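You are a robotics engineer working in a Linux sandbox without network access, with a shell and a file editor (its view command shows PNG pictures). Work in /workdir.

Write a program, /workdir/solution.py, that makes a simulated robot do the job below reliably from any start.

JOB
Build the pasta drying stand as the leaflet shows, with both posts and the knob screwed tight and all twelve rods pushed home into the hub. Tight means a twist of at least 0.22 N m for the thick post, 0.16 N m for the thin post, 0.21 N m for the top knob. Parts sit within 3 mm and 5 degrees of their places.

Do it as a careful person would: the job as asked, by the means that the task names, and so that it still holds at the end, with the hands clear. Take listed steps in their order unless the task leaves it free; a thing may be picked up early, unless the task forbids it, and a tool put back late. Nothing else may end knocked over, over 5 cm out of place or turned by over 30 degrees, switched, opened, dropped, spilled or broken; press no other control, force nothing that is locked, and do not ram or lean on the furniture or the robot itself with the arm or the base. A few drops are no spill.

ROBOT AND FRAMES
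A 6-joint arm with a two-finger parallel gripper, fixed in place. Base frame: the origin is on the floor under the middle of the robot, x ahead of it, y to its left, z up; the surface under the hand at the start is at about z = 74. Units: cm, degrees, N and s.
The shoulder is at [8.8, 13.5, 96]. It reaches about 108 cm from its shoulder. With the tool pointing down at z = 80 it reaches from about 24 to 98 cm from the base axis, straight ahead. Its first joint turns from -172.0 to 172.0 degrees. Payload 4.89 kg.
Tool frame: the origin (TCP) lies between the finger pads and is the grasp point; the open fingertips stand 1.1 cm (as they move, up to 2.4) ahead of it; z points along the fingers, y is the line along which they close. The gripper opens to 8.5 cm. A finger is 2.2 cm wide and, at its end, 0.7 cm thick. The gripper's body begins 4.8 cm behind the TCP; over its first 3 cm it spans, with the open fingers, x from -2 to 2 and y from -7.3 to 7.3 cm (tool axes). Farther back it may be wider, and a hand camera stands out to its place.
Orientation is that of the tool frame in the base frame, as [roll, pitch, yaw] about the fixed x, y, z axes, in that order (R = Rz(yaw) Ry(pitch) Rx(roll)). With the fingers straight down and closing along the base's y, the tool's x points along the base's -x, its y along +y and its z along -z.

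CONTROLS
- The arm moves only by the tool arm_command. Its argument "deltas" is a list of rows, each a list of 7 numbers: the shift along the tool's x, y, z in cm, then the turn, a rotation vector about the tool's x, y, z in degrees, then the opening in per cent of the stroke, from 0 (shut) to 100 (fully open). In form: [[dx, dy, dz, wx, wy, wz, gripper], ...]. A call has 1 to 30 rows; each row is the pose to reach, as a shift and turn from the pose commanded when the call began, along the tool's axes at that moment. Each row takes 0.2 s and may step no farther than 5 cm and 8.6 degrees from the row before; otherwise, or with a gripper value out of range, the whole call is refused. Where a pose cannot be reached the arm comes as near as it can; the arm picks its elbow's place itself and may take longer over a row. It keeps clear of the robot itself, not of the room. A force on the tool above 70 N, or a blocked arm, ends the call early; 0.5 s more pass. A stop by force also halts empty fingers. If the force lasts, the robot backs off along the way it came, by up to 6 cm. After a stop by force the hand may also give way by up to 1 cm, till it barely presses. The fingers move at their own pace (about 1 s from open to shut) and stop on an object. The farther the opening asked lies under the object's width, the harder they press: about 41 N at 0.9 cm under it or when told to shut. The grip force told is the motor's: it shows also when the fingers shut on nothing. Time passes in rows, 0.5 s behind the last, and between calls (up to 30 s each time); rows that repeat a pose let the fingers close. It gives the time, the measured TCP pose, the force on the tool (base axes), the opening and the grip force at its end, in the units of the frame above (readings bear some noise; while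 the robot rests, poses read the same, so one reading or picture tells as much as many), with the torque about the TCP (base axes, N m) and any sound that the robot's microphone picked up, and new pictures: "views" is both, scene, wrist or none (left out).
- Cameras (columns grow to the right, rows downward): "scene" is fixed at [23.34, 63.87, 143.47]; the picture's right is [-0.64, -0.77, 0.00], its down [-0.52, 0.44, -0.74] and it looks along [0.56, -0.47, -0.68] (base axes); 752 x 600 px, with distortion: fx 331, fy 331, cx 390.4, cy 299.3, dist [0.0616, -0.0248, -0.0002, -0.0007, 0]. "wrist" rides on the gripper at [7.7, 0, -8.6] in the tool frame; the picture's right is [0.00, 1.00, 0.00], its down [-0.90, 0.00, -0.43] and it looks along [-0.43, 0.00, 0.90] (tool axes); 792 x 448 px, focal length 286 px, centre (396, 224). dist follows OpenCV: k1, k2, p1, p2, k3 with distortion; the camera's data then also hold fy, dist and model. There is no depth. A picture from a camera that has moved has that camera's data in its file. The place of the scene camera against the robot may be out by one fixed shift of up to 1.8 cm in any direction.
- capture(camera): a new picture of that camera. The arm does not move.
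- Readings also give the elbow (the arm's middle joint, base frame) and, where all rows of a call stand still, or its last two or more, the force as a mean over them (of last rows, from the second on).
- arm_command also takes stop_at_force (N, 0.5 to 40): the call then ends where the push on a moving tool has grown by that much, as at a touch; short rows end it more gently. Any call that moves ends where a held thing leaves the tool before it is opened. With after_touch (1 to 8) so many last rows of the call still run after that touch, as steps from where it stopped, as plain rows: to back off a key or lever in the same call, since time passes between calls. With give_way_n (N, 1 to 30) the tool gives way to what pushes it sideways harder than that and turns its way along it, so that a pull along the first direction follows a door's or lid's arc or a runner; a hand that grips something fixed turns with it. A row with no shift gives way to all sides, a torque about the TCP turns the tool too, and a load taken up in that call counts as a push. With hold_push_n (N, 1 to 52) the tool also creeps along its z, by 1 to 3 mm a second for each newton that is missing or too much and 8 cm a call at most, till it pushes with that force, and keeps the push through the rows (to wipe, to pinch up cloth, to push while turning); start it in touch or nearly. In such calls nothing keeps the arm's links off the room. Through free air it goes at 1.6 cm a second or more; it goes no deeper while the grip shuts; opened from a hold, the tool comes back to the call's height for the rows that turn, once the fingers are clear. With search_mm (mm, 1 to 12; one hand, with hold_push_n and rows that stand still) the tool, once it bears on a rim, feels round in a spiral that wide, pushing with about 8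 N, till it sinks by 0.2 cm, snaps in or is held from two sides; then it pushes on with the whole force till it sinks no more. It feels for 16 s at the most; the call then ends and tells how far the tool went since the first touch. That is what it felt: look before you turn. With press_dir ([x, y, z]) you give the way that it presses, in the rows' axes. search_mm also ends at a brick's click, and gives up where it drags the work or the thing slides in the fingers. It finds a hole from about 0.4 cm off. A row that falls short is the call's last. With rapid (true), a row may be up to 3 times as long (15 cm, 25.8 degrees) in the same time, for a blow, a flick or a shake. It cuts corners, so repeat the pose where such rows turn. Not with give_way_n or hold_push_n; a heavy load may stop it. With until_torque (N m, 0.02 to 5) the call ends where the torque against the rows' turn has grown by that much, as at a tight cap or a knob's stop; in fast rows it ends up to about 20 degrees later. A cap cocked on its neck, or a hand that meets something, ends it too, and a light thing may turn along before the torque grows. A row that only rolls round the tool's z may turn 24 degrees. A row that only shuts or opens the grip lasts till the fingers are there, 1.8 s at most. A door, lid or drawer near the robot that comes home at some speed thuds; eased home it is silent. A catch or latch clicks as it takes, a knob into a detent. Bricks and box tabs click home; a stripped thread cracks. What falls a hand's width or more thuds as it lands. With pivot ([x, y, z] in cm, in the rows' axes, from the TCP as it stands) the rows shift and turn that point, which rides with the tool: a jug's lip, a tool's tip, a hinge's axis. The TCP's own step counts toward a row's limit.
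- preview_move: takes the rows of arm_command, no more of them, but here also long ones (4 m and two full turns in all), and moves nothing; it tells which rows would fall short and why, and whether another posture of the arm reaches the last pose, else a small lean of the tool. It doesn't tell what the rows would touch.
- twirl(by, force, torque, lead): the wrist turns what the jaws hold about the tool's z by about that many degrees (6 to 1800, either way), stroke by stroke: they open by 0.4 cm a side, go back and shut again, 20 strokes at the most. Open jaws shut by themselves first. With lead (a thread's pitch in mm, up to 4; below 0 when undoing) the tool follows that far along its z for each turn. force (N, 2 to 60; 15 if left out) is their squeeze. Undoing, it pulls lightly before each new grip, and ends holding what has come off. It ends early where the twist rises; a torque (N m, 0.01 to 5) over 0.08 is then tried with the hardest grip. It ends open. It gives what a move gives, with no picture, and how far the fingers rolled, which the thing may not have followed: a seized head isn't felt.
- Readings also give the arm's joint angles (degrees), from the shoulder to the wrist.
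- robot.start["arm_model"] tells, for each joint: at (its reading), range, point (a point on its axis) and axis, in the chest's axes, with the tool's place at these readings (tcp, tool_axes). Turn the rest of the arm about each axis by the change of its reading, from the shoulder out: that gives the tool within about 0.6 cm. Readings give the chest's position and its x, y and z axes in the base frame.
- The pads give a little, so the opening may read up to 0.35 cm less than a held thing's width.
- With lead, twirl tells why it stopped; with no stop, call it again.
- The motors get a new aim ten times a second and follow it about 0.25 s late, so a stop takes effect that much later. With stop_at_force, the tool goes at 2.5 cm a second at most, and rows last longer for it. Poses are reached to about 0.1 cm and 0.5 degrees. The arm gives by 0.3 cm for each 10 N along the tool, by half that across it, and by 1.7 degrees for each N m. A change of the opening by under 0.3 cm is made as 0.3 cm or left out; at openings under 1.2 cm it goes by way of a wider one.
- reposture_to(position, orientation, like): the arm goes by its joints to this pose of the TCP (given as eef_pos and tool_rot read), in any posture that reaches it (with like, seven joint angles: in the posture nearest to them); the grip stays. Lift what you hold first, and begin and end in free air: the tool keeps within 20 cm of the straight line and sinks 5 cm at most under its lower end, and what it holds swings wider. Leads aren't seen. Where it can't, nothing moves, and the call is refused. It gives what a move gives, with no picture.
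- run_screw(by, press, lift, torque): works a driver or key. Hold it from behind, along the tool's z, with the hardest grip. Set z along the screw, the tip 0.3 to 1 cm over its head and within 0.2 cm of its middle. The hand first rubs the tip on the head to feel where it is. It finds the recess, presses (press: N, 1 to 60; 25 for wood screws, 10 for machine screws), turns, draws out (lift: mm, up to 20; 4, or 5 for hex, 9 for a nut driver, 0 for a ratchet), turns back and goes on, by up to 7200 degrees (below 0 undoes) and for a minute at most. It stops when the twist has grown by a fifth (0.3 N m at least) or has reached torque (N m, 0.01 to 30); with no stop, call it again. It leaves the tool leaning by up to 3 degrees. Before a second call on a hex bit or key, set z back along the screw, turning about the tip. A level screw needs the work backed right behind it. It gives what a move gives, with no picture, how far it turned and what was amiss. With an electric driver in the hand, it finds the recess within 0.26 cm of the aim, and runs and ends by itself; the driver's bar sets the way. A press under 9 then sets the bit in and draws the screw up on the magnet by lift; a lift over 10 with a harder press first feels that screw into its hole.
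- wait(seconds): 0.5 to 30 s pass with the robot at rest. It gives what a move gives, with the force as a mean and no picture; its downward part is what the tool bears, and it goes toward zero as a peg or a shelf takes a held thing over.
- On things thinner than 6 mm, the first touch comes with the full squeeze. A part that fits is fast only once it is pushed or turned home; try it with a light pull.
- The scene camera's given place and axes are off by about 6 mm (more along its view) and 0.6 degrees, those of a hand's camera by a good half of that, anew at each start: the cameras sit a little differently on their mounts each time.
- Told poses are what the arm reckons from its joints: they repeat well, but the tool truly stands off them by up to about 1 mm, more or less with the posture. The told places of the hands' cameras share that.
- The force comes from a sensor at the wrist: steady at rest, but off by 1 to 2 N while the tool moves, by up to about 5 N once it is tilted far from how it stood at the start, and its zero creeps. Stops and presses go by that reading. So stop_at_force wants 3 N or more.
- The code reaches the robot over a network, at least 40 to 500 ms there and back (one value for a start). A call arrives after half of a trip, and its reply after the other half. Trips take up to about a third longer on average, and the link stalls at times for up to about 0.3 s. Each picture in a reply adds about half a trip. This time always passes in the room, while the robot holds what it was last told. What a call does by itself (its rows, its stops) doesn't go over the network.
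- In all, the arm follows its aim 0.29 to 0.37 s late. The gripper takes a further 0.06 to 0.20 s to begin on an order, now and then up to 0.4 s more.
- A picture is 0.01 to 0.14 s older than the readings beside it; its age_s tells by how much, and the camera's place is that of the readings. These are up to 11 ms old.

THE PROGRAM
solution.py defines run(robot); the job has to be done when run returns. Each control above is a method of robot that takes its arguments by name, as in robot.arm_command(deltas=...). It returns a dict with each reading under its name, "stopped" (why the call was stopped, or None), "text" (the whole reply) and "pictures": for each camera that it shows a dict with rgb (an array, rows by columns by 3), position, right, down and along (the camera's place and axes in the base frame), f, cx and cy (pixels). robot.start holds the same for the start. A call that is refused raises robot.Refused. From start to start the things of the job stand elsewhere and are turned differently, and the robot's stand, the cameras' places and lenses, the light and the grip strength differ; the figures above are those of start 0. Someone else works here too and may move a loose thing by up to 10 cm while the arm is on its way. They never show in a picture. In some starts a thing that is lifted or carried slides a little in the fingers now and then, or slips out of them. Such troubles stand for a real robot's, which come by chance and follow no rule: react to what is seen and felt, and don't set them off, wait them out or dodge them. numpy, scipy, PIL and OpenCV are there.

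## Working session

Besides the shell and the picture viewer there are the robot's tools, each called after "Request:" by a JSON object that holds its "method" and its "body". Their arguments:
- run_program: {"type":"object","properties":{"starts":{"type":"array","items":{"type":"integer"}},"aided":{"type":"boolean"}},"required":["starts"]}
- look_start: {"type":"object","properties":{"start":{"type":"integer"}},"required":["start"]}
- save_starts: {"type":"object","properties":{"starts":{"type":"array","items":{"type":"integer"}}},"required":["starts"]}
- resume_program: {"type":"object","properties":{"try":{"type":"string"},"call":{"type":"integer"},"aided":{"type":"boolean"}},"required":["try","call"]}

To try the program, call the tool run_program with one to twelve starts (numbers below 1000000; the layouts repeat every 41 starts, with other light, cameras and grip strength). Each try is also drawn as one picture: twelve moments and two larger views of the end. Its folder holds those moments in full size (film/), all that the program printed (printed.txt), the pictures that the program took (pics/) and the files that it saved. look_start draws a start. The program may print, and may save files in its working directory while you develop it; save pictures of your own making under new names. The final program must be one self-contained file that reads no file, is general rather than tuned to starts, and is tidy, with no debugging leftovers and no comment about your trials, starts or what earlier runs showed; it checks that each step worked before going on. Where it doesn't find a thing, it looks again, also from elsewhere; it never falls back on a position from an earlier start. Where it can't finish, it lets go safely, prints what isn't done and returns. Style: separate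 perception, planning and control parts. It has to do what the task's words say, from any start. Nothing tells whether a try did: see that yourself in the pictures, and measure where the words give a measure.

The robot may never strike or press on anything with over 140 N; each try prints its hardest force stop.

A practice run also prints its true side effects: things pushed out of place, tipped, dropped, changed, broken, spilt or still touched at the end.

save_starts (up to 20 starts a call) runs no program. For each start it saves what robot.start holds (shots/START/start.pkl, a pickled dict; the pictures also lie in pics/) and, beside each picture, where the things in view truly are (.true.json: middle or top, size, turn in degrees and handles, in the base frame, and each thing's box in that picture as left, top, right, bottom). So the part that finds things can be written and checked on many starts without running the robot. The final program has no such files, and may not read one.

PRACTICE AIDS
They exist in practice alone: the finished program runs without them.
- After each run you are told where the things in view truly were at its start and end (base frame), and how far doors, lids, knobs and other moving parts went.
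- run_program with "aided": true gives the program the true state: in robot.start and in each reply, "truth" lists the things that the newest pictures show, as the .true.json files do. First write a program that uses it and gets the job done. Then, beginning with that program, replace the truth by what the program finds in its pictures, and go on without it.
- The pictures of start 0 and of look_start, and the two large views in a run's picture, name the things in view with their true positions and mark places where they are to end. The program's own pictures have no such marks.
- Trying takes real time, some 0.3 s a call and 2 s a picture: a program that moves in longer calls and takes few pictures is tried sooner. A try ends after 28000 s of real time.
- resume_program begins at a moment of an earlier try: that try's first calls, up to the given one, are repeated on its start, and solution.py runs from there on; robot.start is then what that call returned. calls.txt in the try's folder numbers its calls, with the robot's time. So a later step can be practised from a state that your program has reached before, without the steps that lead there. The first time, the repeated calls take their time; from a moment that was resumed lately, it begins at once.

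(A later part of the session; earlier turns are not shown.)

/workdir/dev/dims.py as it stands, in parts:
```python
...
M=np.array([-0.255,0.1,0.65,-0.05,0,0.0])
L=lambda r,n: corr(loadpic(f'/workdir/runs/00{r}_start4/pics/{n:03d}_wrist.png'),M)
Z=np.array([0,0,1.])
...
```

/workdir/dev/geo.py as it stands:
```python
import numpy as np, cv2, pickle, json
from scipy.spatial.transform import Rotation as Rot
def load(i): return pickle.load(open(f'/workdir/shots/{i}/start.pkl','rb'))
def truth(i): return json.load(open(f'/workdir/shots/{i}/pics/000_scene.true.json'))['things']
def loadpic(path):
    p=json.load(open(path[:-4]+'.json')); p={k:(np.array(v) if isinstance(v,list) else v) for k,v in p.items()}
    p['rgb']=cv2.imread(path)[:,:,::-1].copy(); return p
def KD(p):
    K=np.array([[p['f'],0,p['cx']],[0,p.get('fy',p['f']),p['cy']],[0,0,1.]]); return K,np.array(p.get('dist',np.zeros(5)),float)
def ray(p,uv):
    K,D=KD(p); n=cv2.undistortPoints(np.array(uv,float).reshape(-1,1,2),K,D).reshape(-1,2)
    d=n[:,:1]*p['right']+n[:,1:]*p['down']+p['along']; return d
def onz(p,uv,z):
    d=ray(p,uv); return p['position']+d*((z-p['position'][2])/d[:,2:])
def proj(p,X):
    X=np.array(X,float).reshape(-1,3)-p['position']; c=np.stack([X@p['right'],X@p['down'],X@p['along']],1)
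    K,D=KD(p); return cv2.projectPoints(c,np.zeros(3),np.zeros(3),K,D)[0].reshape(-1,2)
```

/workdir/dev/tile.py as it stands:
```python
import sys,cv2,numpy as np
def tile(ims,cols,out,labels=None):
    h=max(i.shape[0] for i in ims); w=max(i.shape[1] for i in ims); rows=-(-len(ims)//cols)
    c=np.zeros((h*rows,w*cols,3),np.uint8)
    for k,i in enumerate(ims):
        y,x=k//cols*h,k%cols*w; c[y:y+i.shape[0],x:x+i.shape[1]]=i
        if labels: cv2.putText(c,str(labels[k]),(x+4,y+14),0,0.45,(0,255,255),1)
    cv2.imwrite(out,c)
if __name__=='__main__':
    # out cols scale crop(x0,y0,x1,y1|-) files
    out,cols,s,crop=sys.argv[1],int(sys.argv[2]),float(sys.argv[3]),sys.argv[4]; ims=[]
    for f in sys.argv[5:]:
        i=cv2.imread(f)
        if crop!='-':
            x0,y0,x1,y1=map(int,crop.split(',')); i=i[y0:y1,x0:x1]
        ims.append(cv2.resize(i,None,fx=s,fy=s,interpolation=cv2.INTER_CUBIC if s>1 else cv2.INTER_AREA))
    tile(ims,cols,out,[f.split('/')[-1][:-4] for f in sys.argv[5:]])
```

View /workdir/dev/a.png

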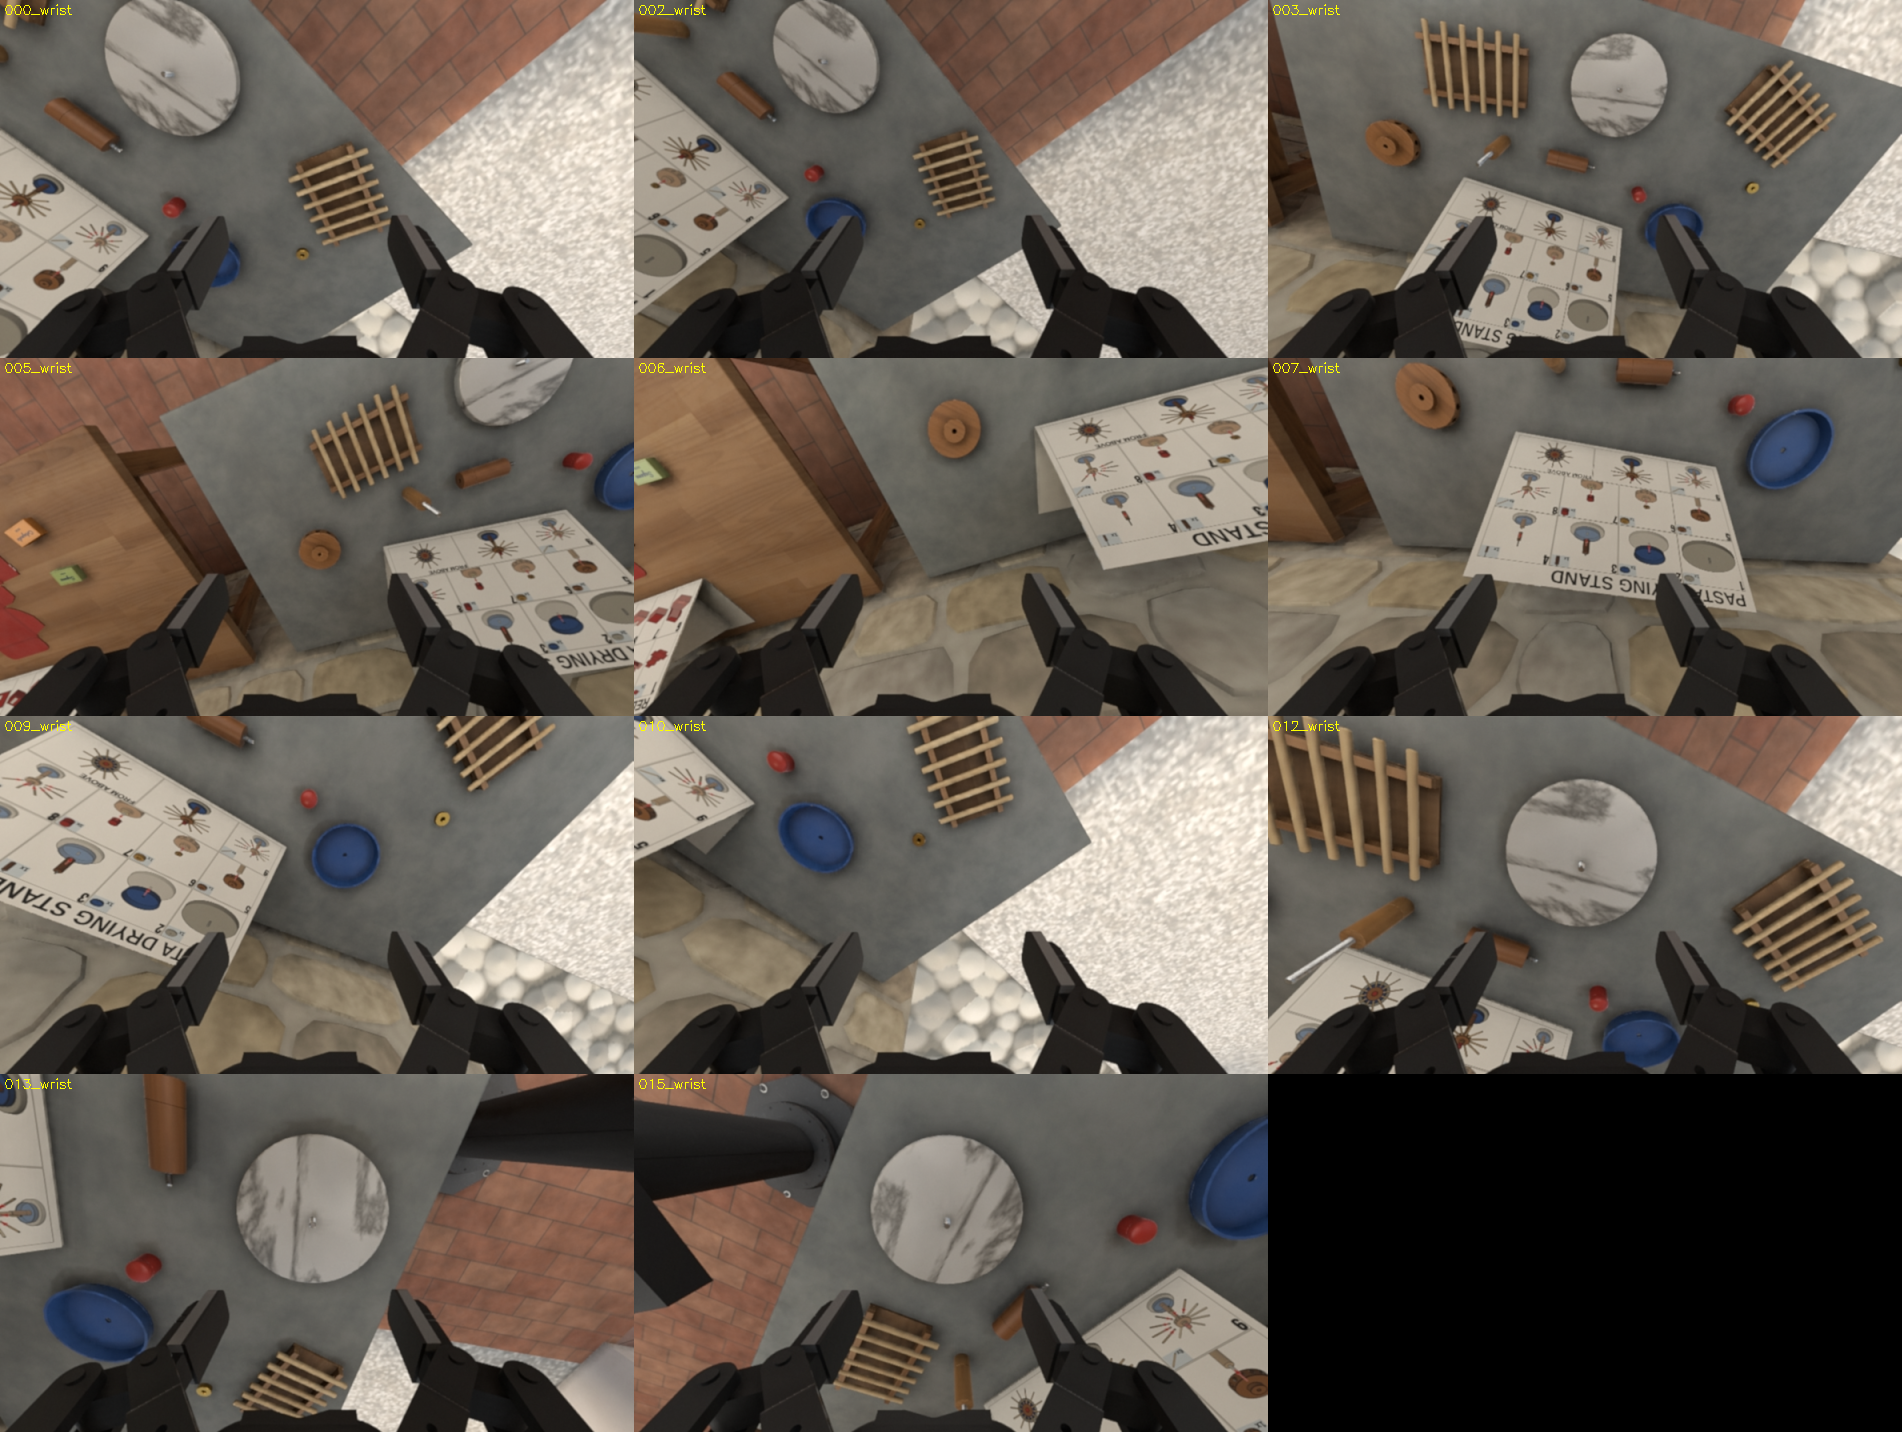

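View /workdir/dev/b.png

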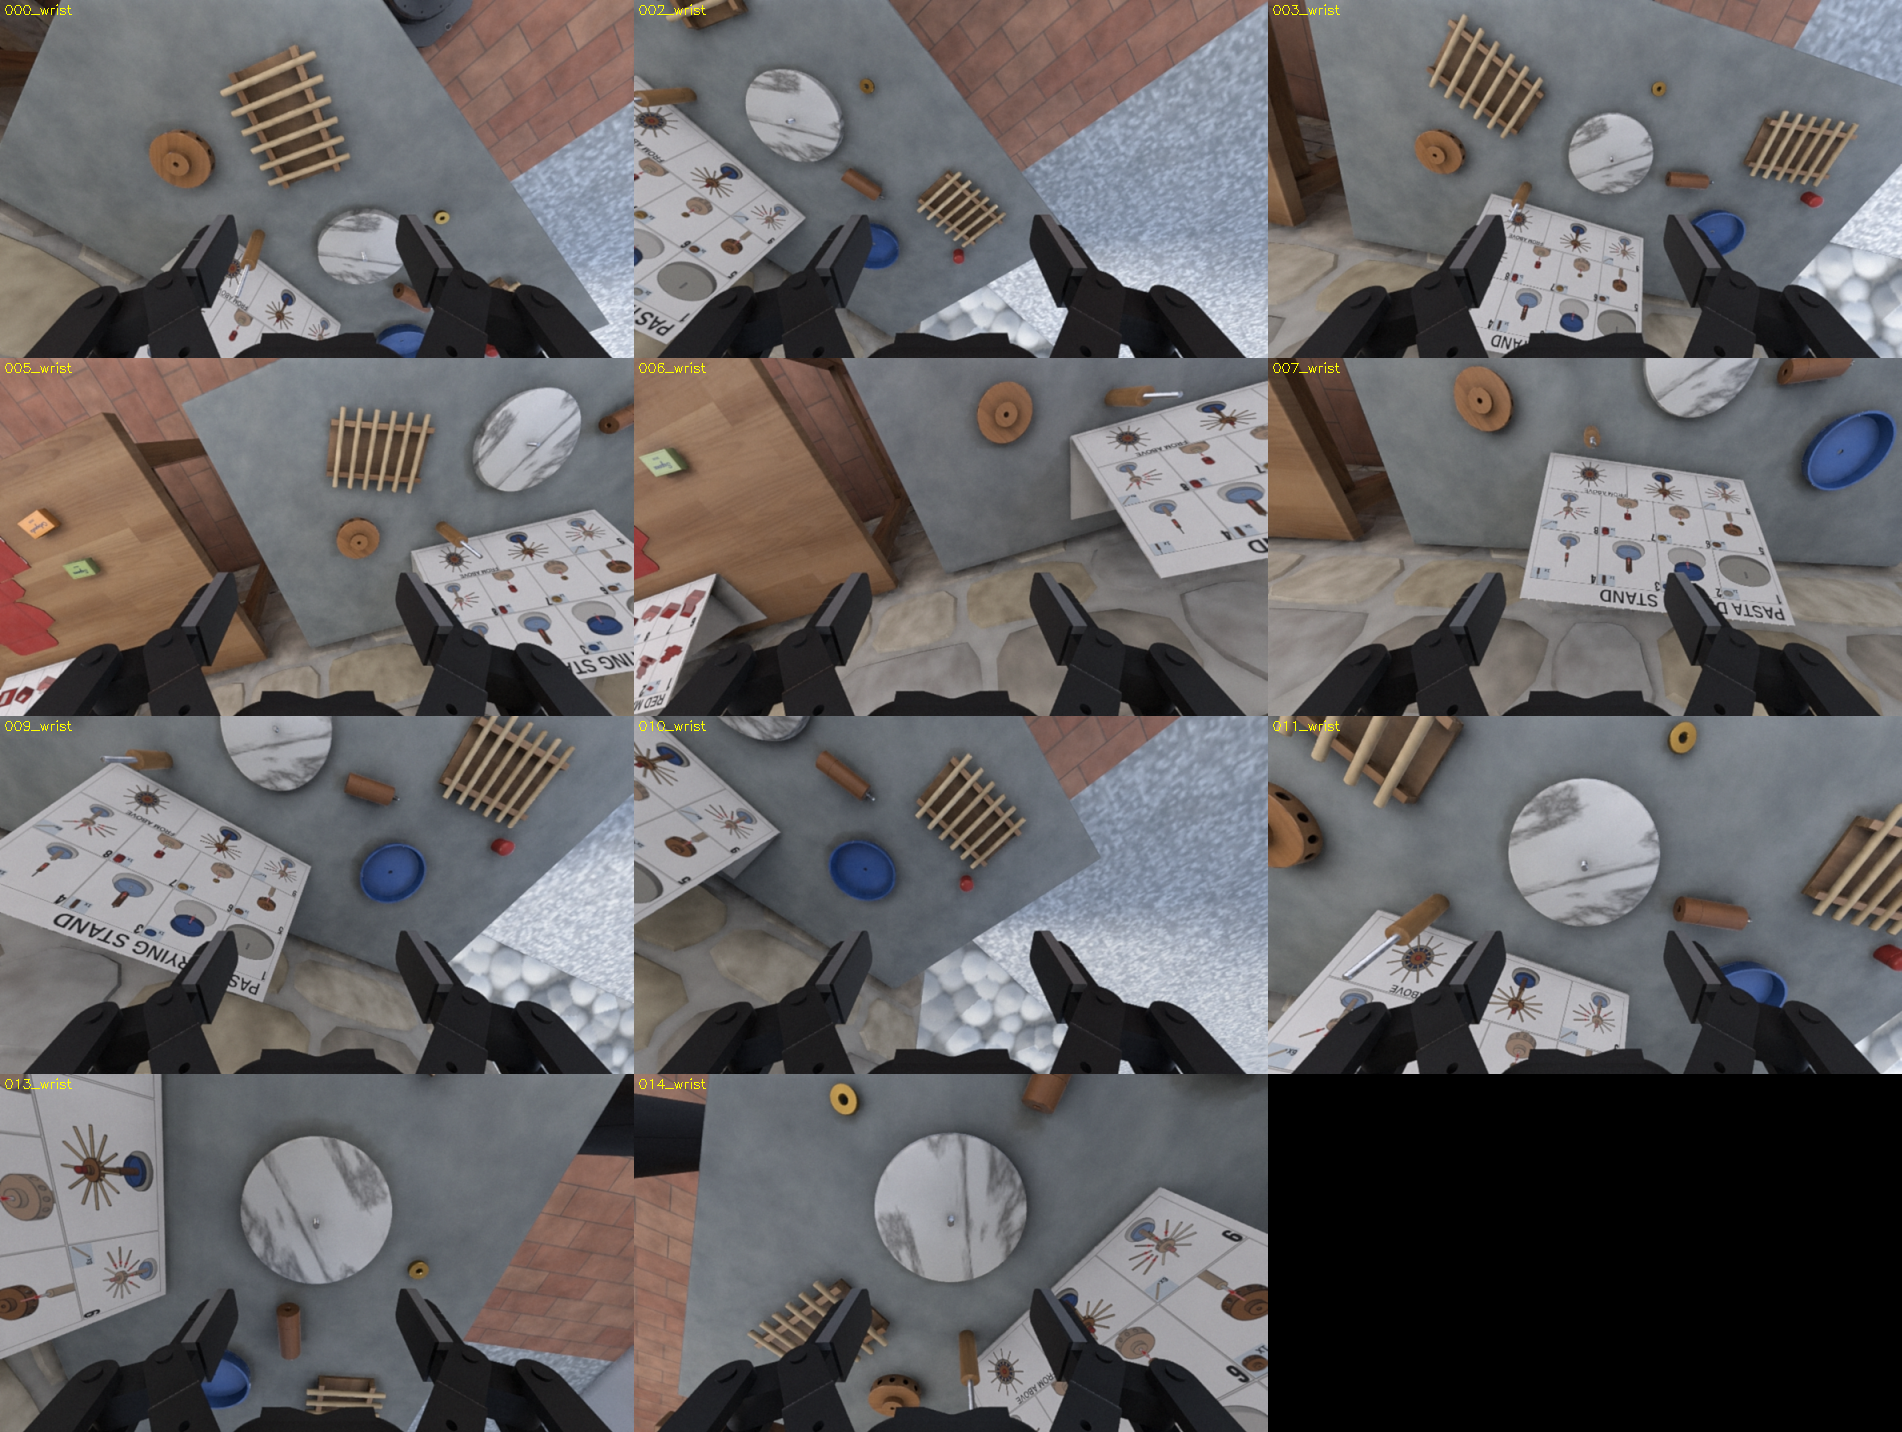

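View /workdir/start0/pics/000_scene.png

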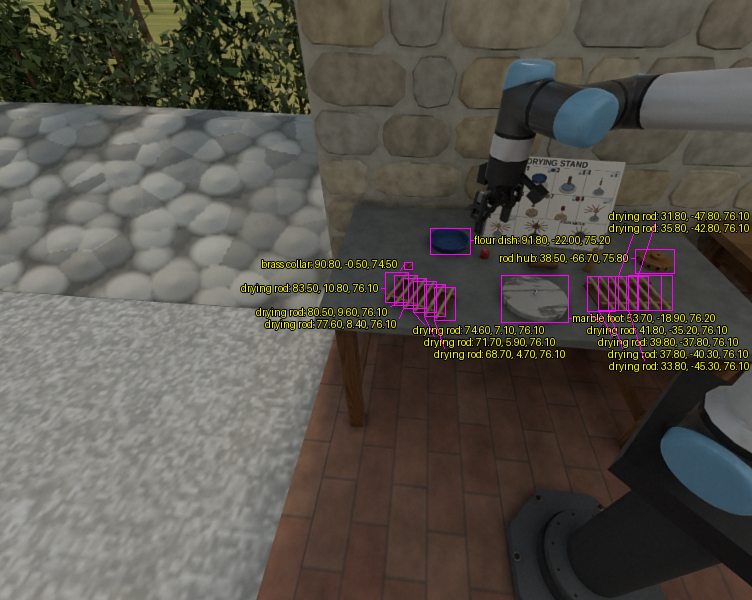

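```bash
cd /workdir; cat runs/019_start0/pics/003_wrist.json; echo; cat runs/019_start0/calls.txt | head -20; python3 - <<'E'
import pickle,numpy as np
for s in (0,3):
    T=pickle.load(open(f'runs/019_start{s}/truth.pkl','rb'))
    for t in T:
        if t['name']!='drying rod': print(s,{k:v for k,v in t.items() if k not in('box','boxes')})
    print([t for t in T if t['name']=='drying rod'][0])
st=pickle.load(open('shots/0/start.pkl','rb')); print(st.keys()); print(st['arm_model']); print(st['pictures']['wrist'].keys())
E
```

```text
{"position": [46.94, -23.63, 124.61], "right": [0.5013, 0.8653, 0.0021], "down": [0.7817, -0.4538, 0.4279], "along": [0.3712, -0.2129, -0.9038], "f": 285.9, "cx": 396.0, "cy": 224.0, "age_s": 0.048}
1 1.4 s arm_command
2 2.7 s arm_command
3 5.5 s arm_command
4 8.1 s arm_command
5 10.3 s arm_command
6 12.9 s arm_command
7 15.5 s arm_command
8 18.2 s arm_command
9 21.4 s arm_command
10 24.7 s arm_command
11 29.9 s arm_command
12 32.9 s arm_command
0 {'name': 'marble foot', 'centre': [53.7, -18.9, 76.2], 'size': [19.0, 19.0, 4.4], 'yaw': -44.0, 'tilt': 0, 'foot_top_z': [74.0, 78.4]}
0 {'name': 'flour dish', 'centre': [91.8, -22.0, 75.2], 'size': [15.0, 15.0, 2.4], 'yaw': -131.0, 'tilt': 0, 'foot_top_z': [74.0, 76.4]}
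0 {'name': 'rod hub', 'centre': [38.5, -66.7, 75.8], 'size': [9.8, 9.8, 3.6], 'yaw': -179.0, 'tilt': 0, 'foot_top_z': [74.0, 77.6]}
0 {'name': 'brass collar', 'centre': [90.8, -0.5, 74.5], 'size': [2.8, 2.8, 1.0], 'yaw': 166.0, 'tilt': 0, 'foot_top_z': [74.0, 75.0]}
{'name': 'drying rod', 'centre': [83.5, 10.8, 76.1], 'size': [15.0, 1.0, 1.0], 'yaw': -67.0, 'tilt': 0, 'foot_top_z': [75.6, 76.6]}
3 {'name': 'marble foot', 'centre': [65.4, -27.6, 76.2], 'size': [19.0, 19.0, 4.4], 'yaw': -17.0, 'tilt': 0, 'foot_top_z': [74.0, 78.4]}
3 {'name': 'flour dish', 'centre': [99.2, -13.5, 75.2], 'size': [15.0, 15.0, 2.4], 'yaw': -124.0, 'tilt': 0, 'foot_top_z': [74.0, 76.4]}
3 {'name': 'rod hub', 'centre': [45.3, -60.4, 75.8], 'size': [9.8, 9.8, 3.6], 'yaw': -15.0, 'tilt': 0, 'foot_top_z': [74.0, 77.6]}
3 {'name': 'brass collar', 'centre': [57.7, -12.4, 74.5], 'size': [2.8, 2.8, 1.0], 'yaw': 131.0, 'tilt': 0, 'foot_top_z': [74.0, 75.0]}
{'name': 'drying rod', 'centre': [90.5, 16.0, 76.1], 'size': [15.0, 1.0, 1.0], 'yaw': -40.0, 'tilt': 0, 'foot_top_z': [75.6, 76.6]}
dict_keys(['stopped', 'text', 'clock', 'eef_pos', 'tool_rot', 'force', 'torque', 'grip_width', 'grasp_force', 'joint angles', 'elbow', 'chest position', 'chest axes', 'pictures', 'arm_model'])
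{'at': [-11.74, 6.63, 0.0, 96.07, 102.85, 90.05, -11.79], 'range': [[-170.0, 170.0], [-95.0, 112.0], [0.0, 0.0], [2.0, 164.0], [-66.0, 273.0], [-170.0, 170.0], [-175.0, 175.0]], 'point': [[6.0, 0.0, 0.0], [8.81, 13.51, 0.0], [8.81, 13.51, 0.0], [10.95, -0.31, 42.22], [48.39, -8.09, 33.59], [50.97, 4.34, 33.59], [60.79, 2.29, 23.62]], 'axis': [[0.0, 0.0, 1.0], [0.2035, 0.9791, 0.0], [0.0, 0.0, 0.0], [0.2035, 0.9791, 0.0], [-0.2035, -0.9791, 0.0], [-0.9791, 0.2035, -0.0026], [0.0024, -0.0014, -1.0]], 'slides': [False, False, False, False, False, False, False], 'tcp': [60.82, 2.27, 9.42], 'tool_axes': [[-1.0, -0.0008, -0.0024], [-0.0008, 1.0, -0.0014], [0.0024, -0.0014, -1.0]]}
dict_keys(['position', 'right', 'down', 'along', 'f', 'cx', 'cy', 'age_s', 'rgb'])
```

```bash
cd /workdir; python3 dev/tile.py dev/a.png 4 0.6 - $(for s in 1 2 5 6 7 8; do ls runs/019_start$s/pics/*wrist.png | sed -n '3p;9p'; done)
```

```text
(no output)
```

View /workdir/dev/a.png

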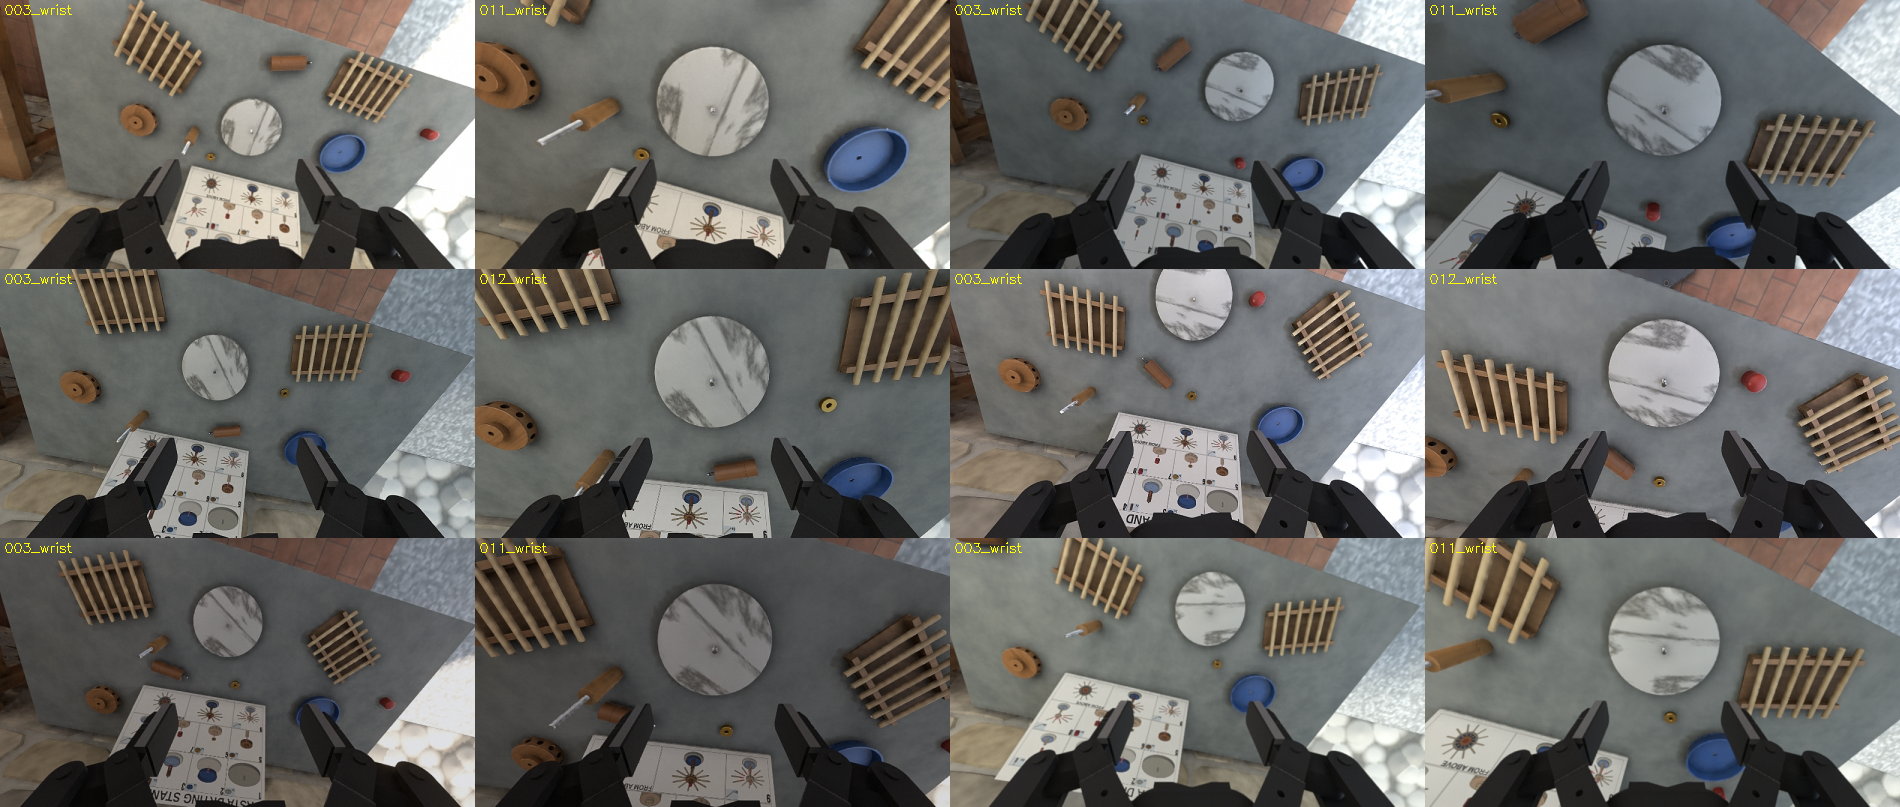

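```bash
cd /workdir/dev; cat > col.py <<'E'
from geo import *
from tile import tile
import glob
def feat(rgb):
    f=np.log(cv2.GaussianBlur(rgb.astype(np.float32),(0,0),0.8)+6)
    L=f.mean(2); a=f[...,0]-f[...,1]; b=f[...,2]-f[...,1]
    sm=cv2.blur(np.abs(cv2.Laplacian(cv2.GaussianBlur(L,(0,0),1.5),-1)),(15,15))
    top=(slice(0,250),slice(100,692))
    ok=(np.abs(a[top])<0.2)&(np.abs(b[top])<0.25)&(sm[top]<0.006)
    r=[np.median(x[top][ok]) for x in(L,a,b)]
    return L-r[0],a-r[1],b-r[2],r,ok.mean()
ims=[];S={}
for s in (0,1,2,3,5,6,7,8):
    fs=sorted(glob.glob(f'../runs/019_start{s}/pics/*wrist.png')); T=pickle.load(open(f'../runs/019_start{s}/truth.pkl','rb'))
    out=[]
    for k,f in enumerate(fs):
        p=loadpic(f); L,a,b,r,fr=feat(p['rgb']); out.append('%.2f/%.2f/%.2f'%tuple(r))
        if k==2:
            w=a-b
            ims.append(np.dstack([np.clip(128+x*g,0,255) for x,g in((b,200),(L,120),(a,200))]).astype(np.uint8))
    print(s,*out)
tile(ims,2,'a.png')
E
python3 col.py
```

```text
0 4.68/0.01/-0.06 4.55/0.01/-0.06 4.65/0.02/-0.06 4.64/0.02/-0.06 4.67/0.02/-0.08 4.62/0.03/-0.07 4.70/0.01/-0.06 4.69/0.01/-0.05 4.68/0.01/-0.06 4.60/0.02/-0.06 4.61/0.01/-0.05
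1 4.86/-0.00/-0.06 4.72/-0.02/-0.04 4.85/-0.01/-0.05 4.78/-0.01/-0.05 4.64/0.00/-0.07 4.79/0.00/-0.06 4.76/-0.02/-0.04 4.83/-0.02/-0.03 4.81/-0.02/-0.04 4.80/-0.01/-0.04 4.89/-0.02/-0.04
2 4.68/-0.08/0.04 4.66/-0.08/0.04 4.59/-0.08/0.04 4.61/-0.07/0.03 4.45/-0.06/0.01 4.56/-0.07/0.02 4.62/-0.08/0.04 4.63/-0.08/0.05 4.59/-0.08/0.05 4.57/-0.08/0.05 4.64/-0.08/0.05
3 4.83/-0.03/0.03 4.79/-0.04/0.04 4.84/-0.04/0.04 4.87/-0.04/0.03 4.74/-0.02/0.04 4.77/-0.03/0.02 4.74/-0.04/0.04 4.67/-0.05/0.05 4.85/-0.04/0.04 4.73/-0.04/0.04 4.74/-0.04/0.05
5 4.64/-0.05/-0.02 4.68/-0.05/-0.02 4.64/-0.05/-0.02 4.71/-0.04/-0.03 4.57/-0.04/-0.03 4.62/-0.04/-0.03 4.61/-0.05/-0.01 4.69/-0.06/-0.00 4.68/-0.04/-0.02 4.66/-0.04/-0.02 4.71/-0.05/-0.01
6 4.79/-0.03/0.03 4.83/-0.03/0.03 4.85/-0.02/0.02 4.87/-0.01/0.01 4.73/0.01/0.01 4.63/-0.01/0.00 4.79/-0.03/0.04 4.87/-0.04/0.05 4.89/-0.02/0.02 4.85/-0.02/0.02 4.81/-0.03/0.03
7 4.47/-0.01/0.00 4.53/-0.01/0.01 4.46/-0.01/0.00 4.47/-0.00/-0.00 4.36/0.01/-0.02 4.46/0.00/-0.01 4.39/-0.01/0.01 4.34/-0.02/0.01 4.42/-0.01/0.00 4.40/-0.01/0.00 4.52/-0.01/0.01
8 4.84/-0.04/-0.03 4.88/-0.05/-0.03 4.83/-0.04/-0.03 4.77/-0.04/-0.04 4.81/-0.01/-0.03 4.77/-0.04/-0.04 4.72/-0.05/-0.02 4.72/-0.06/-0.01 4.80/-0.04/-0.03 4.90/-0.04/-0.03 4.76/-0.05/-0.02
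```

View /workdir/dev/a.png

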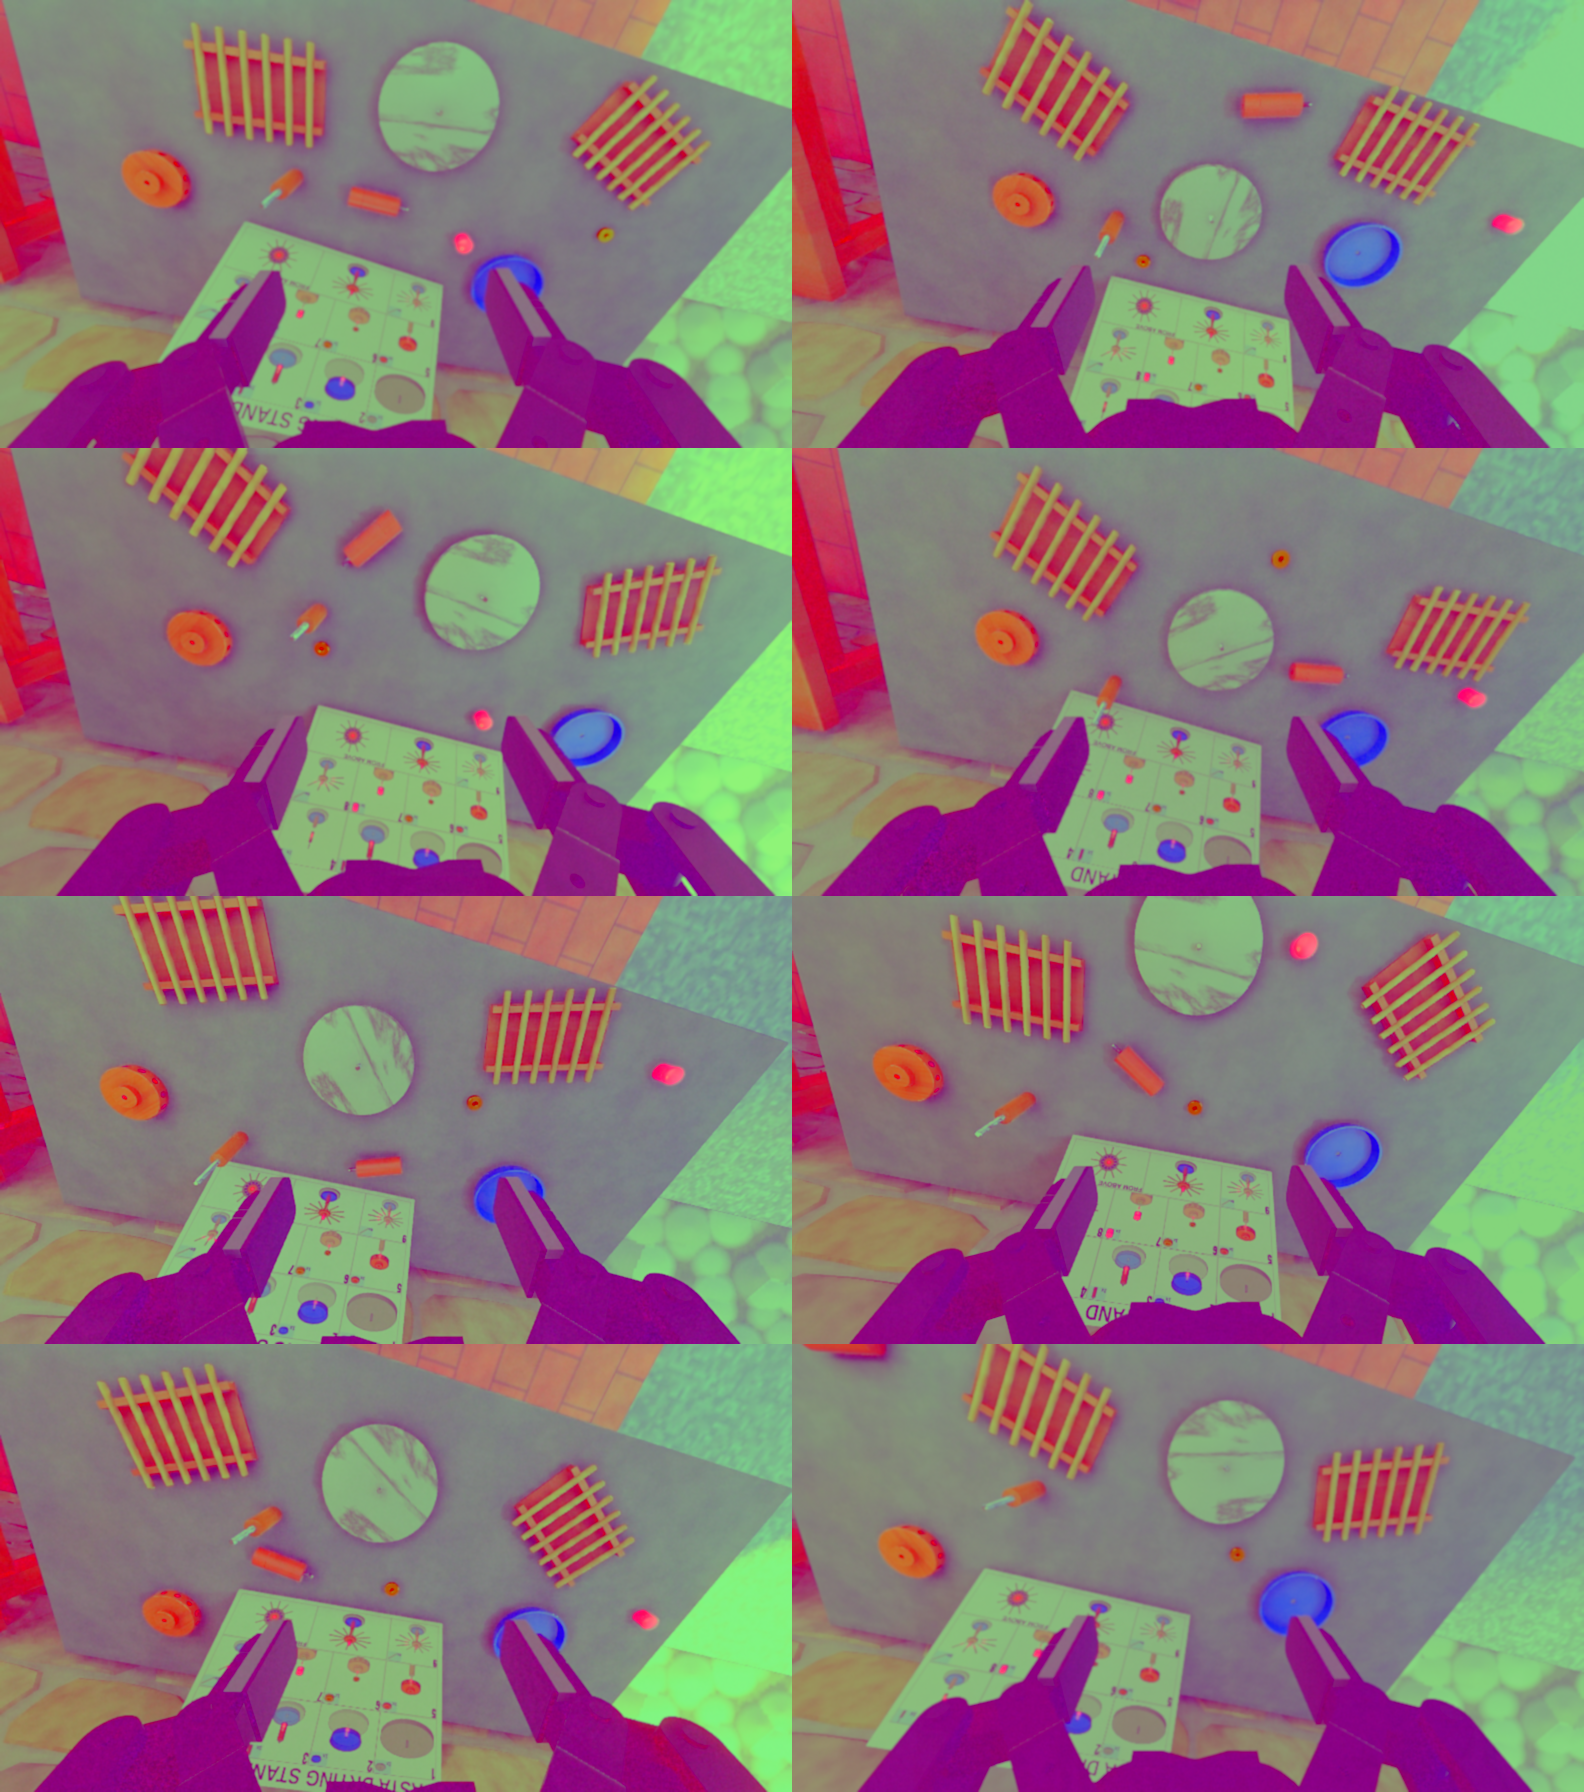

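```bash
cd /workdir/dev; cat > col2.py <<'E'
from geo import *
import glob
exec(open('col.py').read().split('ims=[]')[0])
pts={'thick':[(375,201),(1272,105),(372,538),(1318,673),(380,1166),(1138,1070),(280,1565)],
'thin':[(288,182),(1112,225),(316,615),(1110,690),(235,1144),(1020,1106),(265,1522),(1030,1492)],
'knob':[(463,243),(1507,224),(482,720),(1471,698),(668,1074),(1303,945),(645,1619)],
'rail':[(315,62),(1120,96),(275,512),(1128,565),(497,1013),(1076,968),(245,1397),(1108,1421)],
'rackf':[(297,95),(1078,95),(238,510),(1086,568),(555,1035),(1057,1005),(222,1425),(1075,1425)],
'tile':[(600,25),(1400,25),(600,470),(1400,475),(560,920),(1430,915),(560,1365),(1350,1360)],
'paper':[(260,300),(1150,305),(380,745),(1135,745),(290,1205),(1160,1185),(310,1620),(1050,1605)]}
St=(0,1,2,3,5,6,7,8); D={}
for i,s in enumerate(St):
    fs=sorted(glob.glob(f'../runs/019_start{s}/pics/*wrist.png')); T=pickle.load(open(f'../runs/019_start{s}/truth.pkl','rb'))
    P=[loadpic(f) for f in fs[1:]]; F=[np.dstack(feat(p['rgb'])[:3]) for p in P]
    def add(name,X):
        for p,f in zip(P,F):
            for u,v in proj(p,X):
                if 0<u<791 and 0<v<250: D.setdefault(name,[]).append(f[int(v),int(u)])
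    for n,l in pts.items():
        for x,y in l:
            if y//448*2+x//792==i:
                X=onz(P[1],[(x%792,y%448)],{'thick':76.5,'thin':79,'knob':76,'rail':75.7,'rackf':74.5,'tile':0,'paper':80}[n])
                if n in('rail','rackf','tile','paper'): D.setdefault(n,[]).append(F[1][y%448,x%792])
                else: add(n,X)
    ang=np.linspace(0,6.28,12); C=np.stack([np.cos(ang),np.sin(ang),0*ang],1)
    for t in T:
        c=np.array(t['centre'])
        if t['name']=='drying rod': add('rod',c+np.outer([-5,0,5],[np.cos(np.radians(t['yaw'])),np.sin(np.radians(t['yaw'])),0]))
        if t['name']=='rod hub': add('hub',c+C*3+[0,0,.6])
        if t['name']=='flour dish': add('dish',c+C*4)
        if t['name']=='brass collar': add('collar',c+C*.9+[0,0,.3])
        if t['name']=='marble foot': add('foot',c+C*6); add('table',c+C*12-[0,0,2.2]); add('shadow',c+C*9.9-[0,0,2.2])
for n,v in D.items():
    v=np.array(v); q=np.percentile(v,[5,25,50,75,95],axis=0)
    print('%7s %4d'%(n,len(v)),' | '.join(' '.join('%5.2f'%x for x in q[:,k]) for k in range(3)))
E
python3 col2.py
```

```text
  thick   37 -0.35 -0.28 -0.26 -0.22 -0.16 |  0.32  0.34  0.35  0.36  0.38 | -0.32 -0.29 -0.26 -0.24 -0.20
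   thin   36 -0.39 -0.35 -0.28 -0.24 -0.11 |  0.01  0.28  0.32  0.33  0.34 | -0.44 -0.42 -0.39 -0.33 -0.00
   knob   28 -0.71 -0.49 -0.35 -0.26 -0.15 |  0.73  0.78  0.80  0.90  0.98 | -0.12 -0.08 -0.07 -0.05 -0.04
   rail    8 -1.02 -0.69 -0.37 -0.15  0.02 |  0.06  0.20  0.24  0.29  0.29 | -0.31 -0.29 -0.24 -0.21 -0.07
  rackf    8 -0.82 -0.70 -0.64 -0.54 -0.02 |  0.20  0.25  0.27  0.27  0.29 | -0.31 -0.30 -0.27 -0.26 -0.24
   tile    8 -0.12 -0.10 -0.00  0.04  0.15 |  0.09  0.26  0.27  0.30  0.30 | -0.13 -0.12 -0.12 -0.10 -0.03
  paper    8 -0.90 -0.60  0.43  0.51  0.52 |  0.00  0.04  0.05  0.05  0.11 | -0.04 -0.03 -0.02 -0.01  0.04
   foot  592  0.05  0.27  0.39  0.43  0.49 |  0.02  0.03  0.03  0.04  0.04 | -0.03 -0.01 -0.01  0.00  0.02
  table  540 -0.19 -0.12 -0.07 -0.03  0.04 | -0.02 -0.01 -0.00  0.00  0.01 | -0.01 -0.00  0.01  0.01  0.02
 shadow  568 -0.53 -0.30 -0.03  0.26  0.45 | -0.01  0.01  0.02  0.03  0.05 | -0.04 -0.02 -0.01  0.01  0.02
   dish  339 -0.48 -0.40 -0.32 -0.13  0.04 | -0.35 -0.31 -0.27 -0.22 -0.18 |  0.35  0.39  0.44  0.47  0.49
    hub  336 -0.56 -0.38 -0.30 -0.20 -0.10 |  0.33  0.35  0.36  0.38  0.39 | -0.45 -0.42 -0.39 -0.35 -0.30
 collar  568 -0.74 -0.48 -0.32 -0.14  0.16 |  0.10  0.22  0.27  0.31  0.35 | -0.81 -0.70 -0.60 -0.49 -0.17
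    rod  870 -0.37 -0.02  0.17  0.25  0.34 |  0.13  0.15  0.16  0.18  0.25 | -0.28 -0.24 -0.22 -0.21 -0.18
```

```bash
cd /workdir; for r in 004 005 006 008 013 014 017; do echo $r $(ls runs/${r}_start4/pics/*wrist.png | wc -l); done; python3 dev/tile.py dev/a.png 4 0.6 - runs/00{6,8}_start4/pics/*wrist.png runs/01{3,4,7}_start4/pics/*wrist.png; ls runs/00{6,8}_start4/pics/*wrist.png runs/01{3,4,7}_start4/pics/*wrist.png | tr '\n' ' ' | sed 's/runs\///g; s/_start4\/pics//g; s/_wrist.png//g'
```

```text
004 16
005 28
006 6
008 5
013 6
014 12
017 9
006/000 006/001 006/002 006/004 006/005 006/009 008/021 008/025 008/027 008/031 008/036 013/063 013/065 013/069 013/070 013/084 013/090 014/091 014/097 014/100 014/101 014/106 014/107 014/112 014/113 014/119 014/123 014/124 014/149 017/152 017/157 017/161 017/177 017/178 017/182 017/186 017/188 017/189 
```

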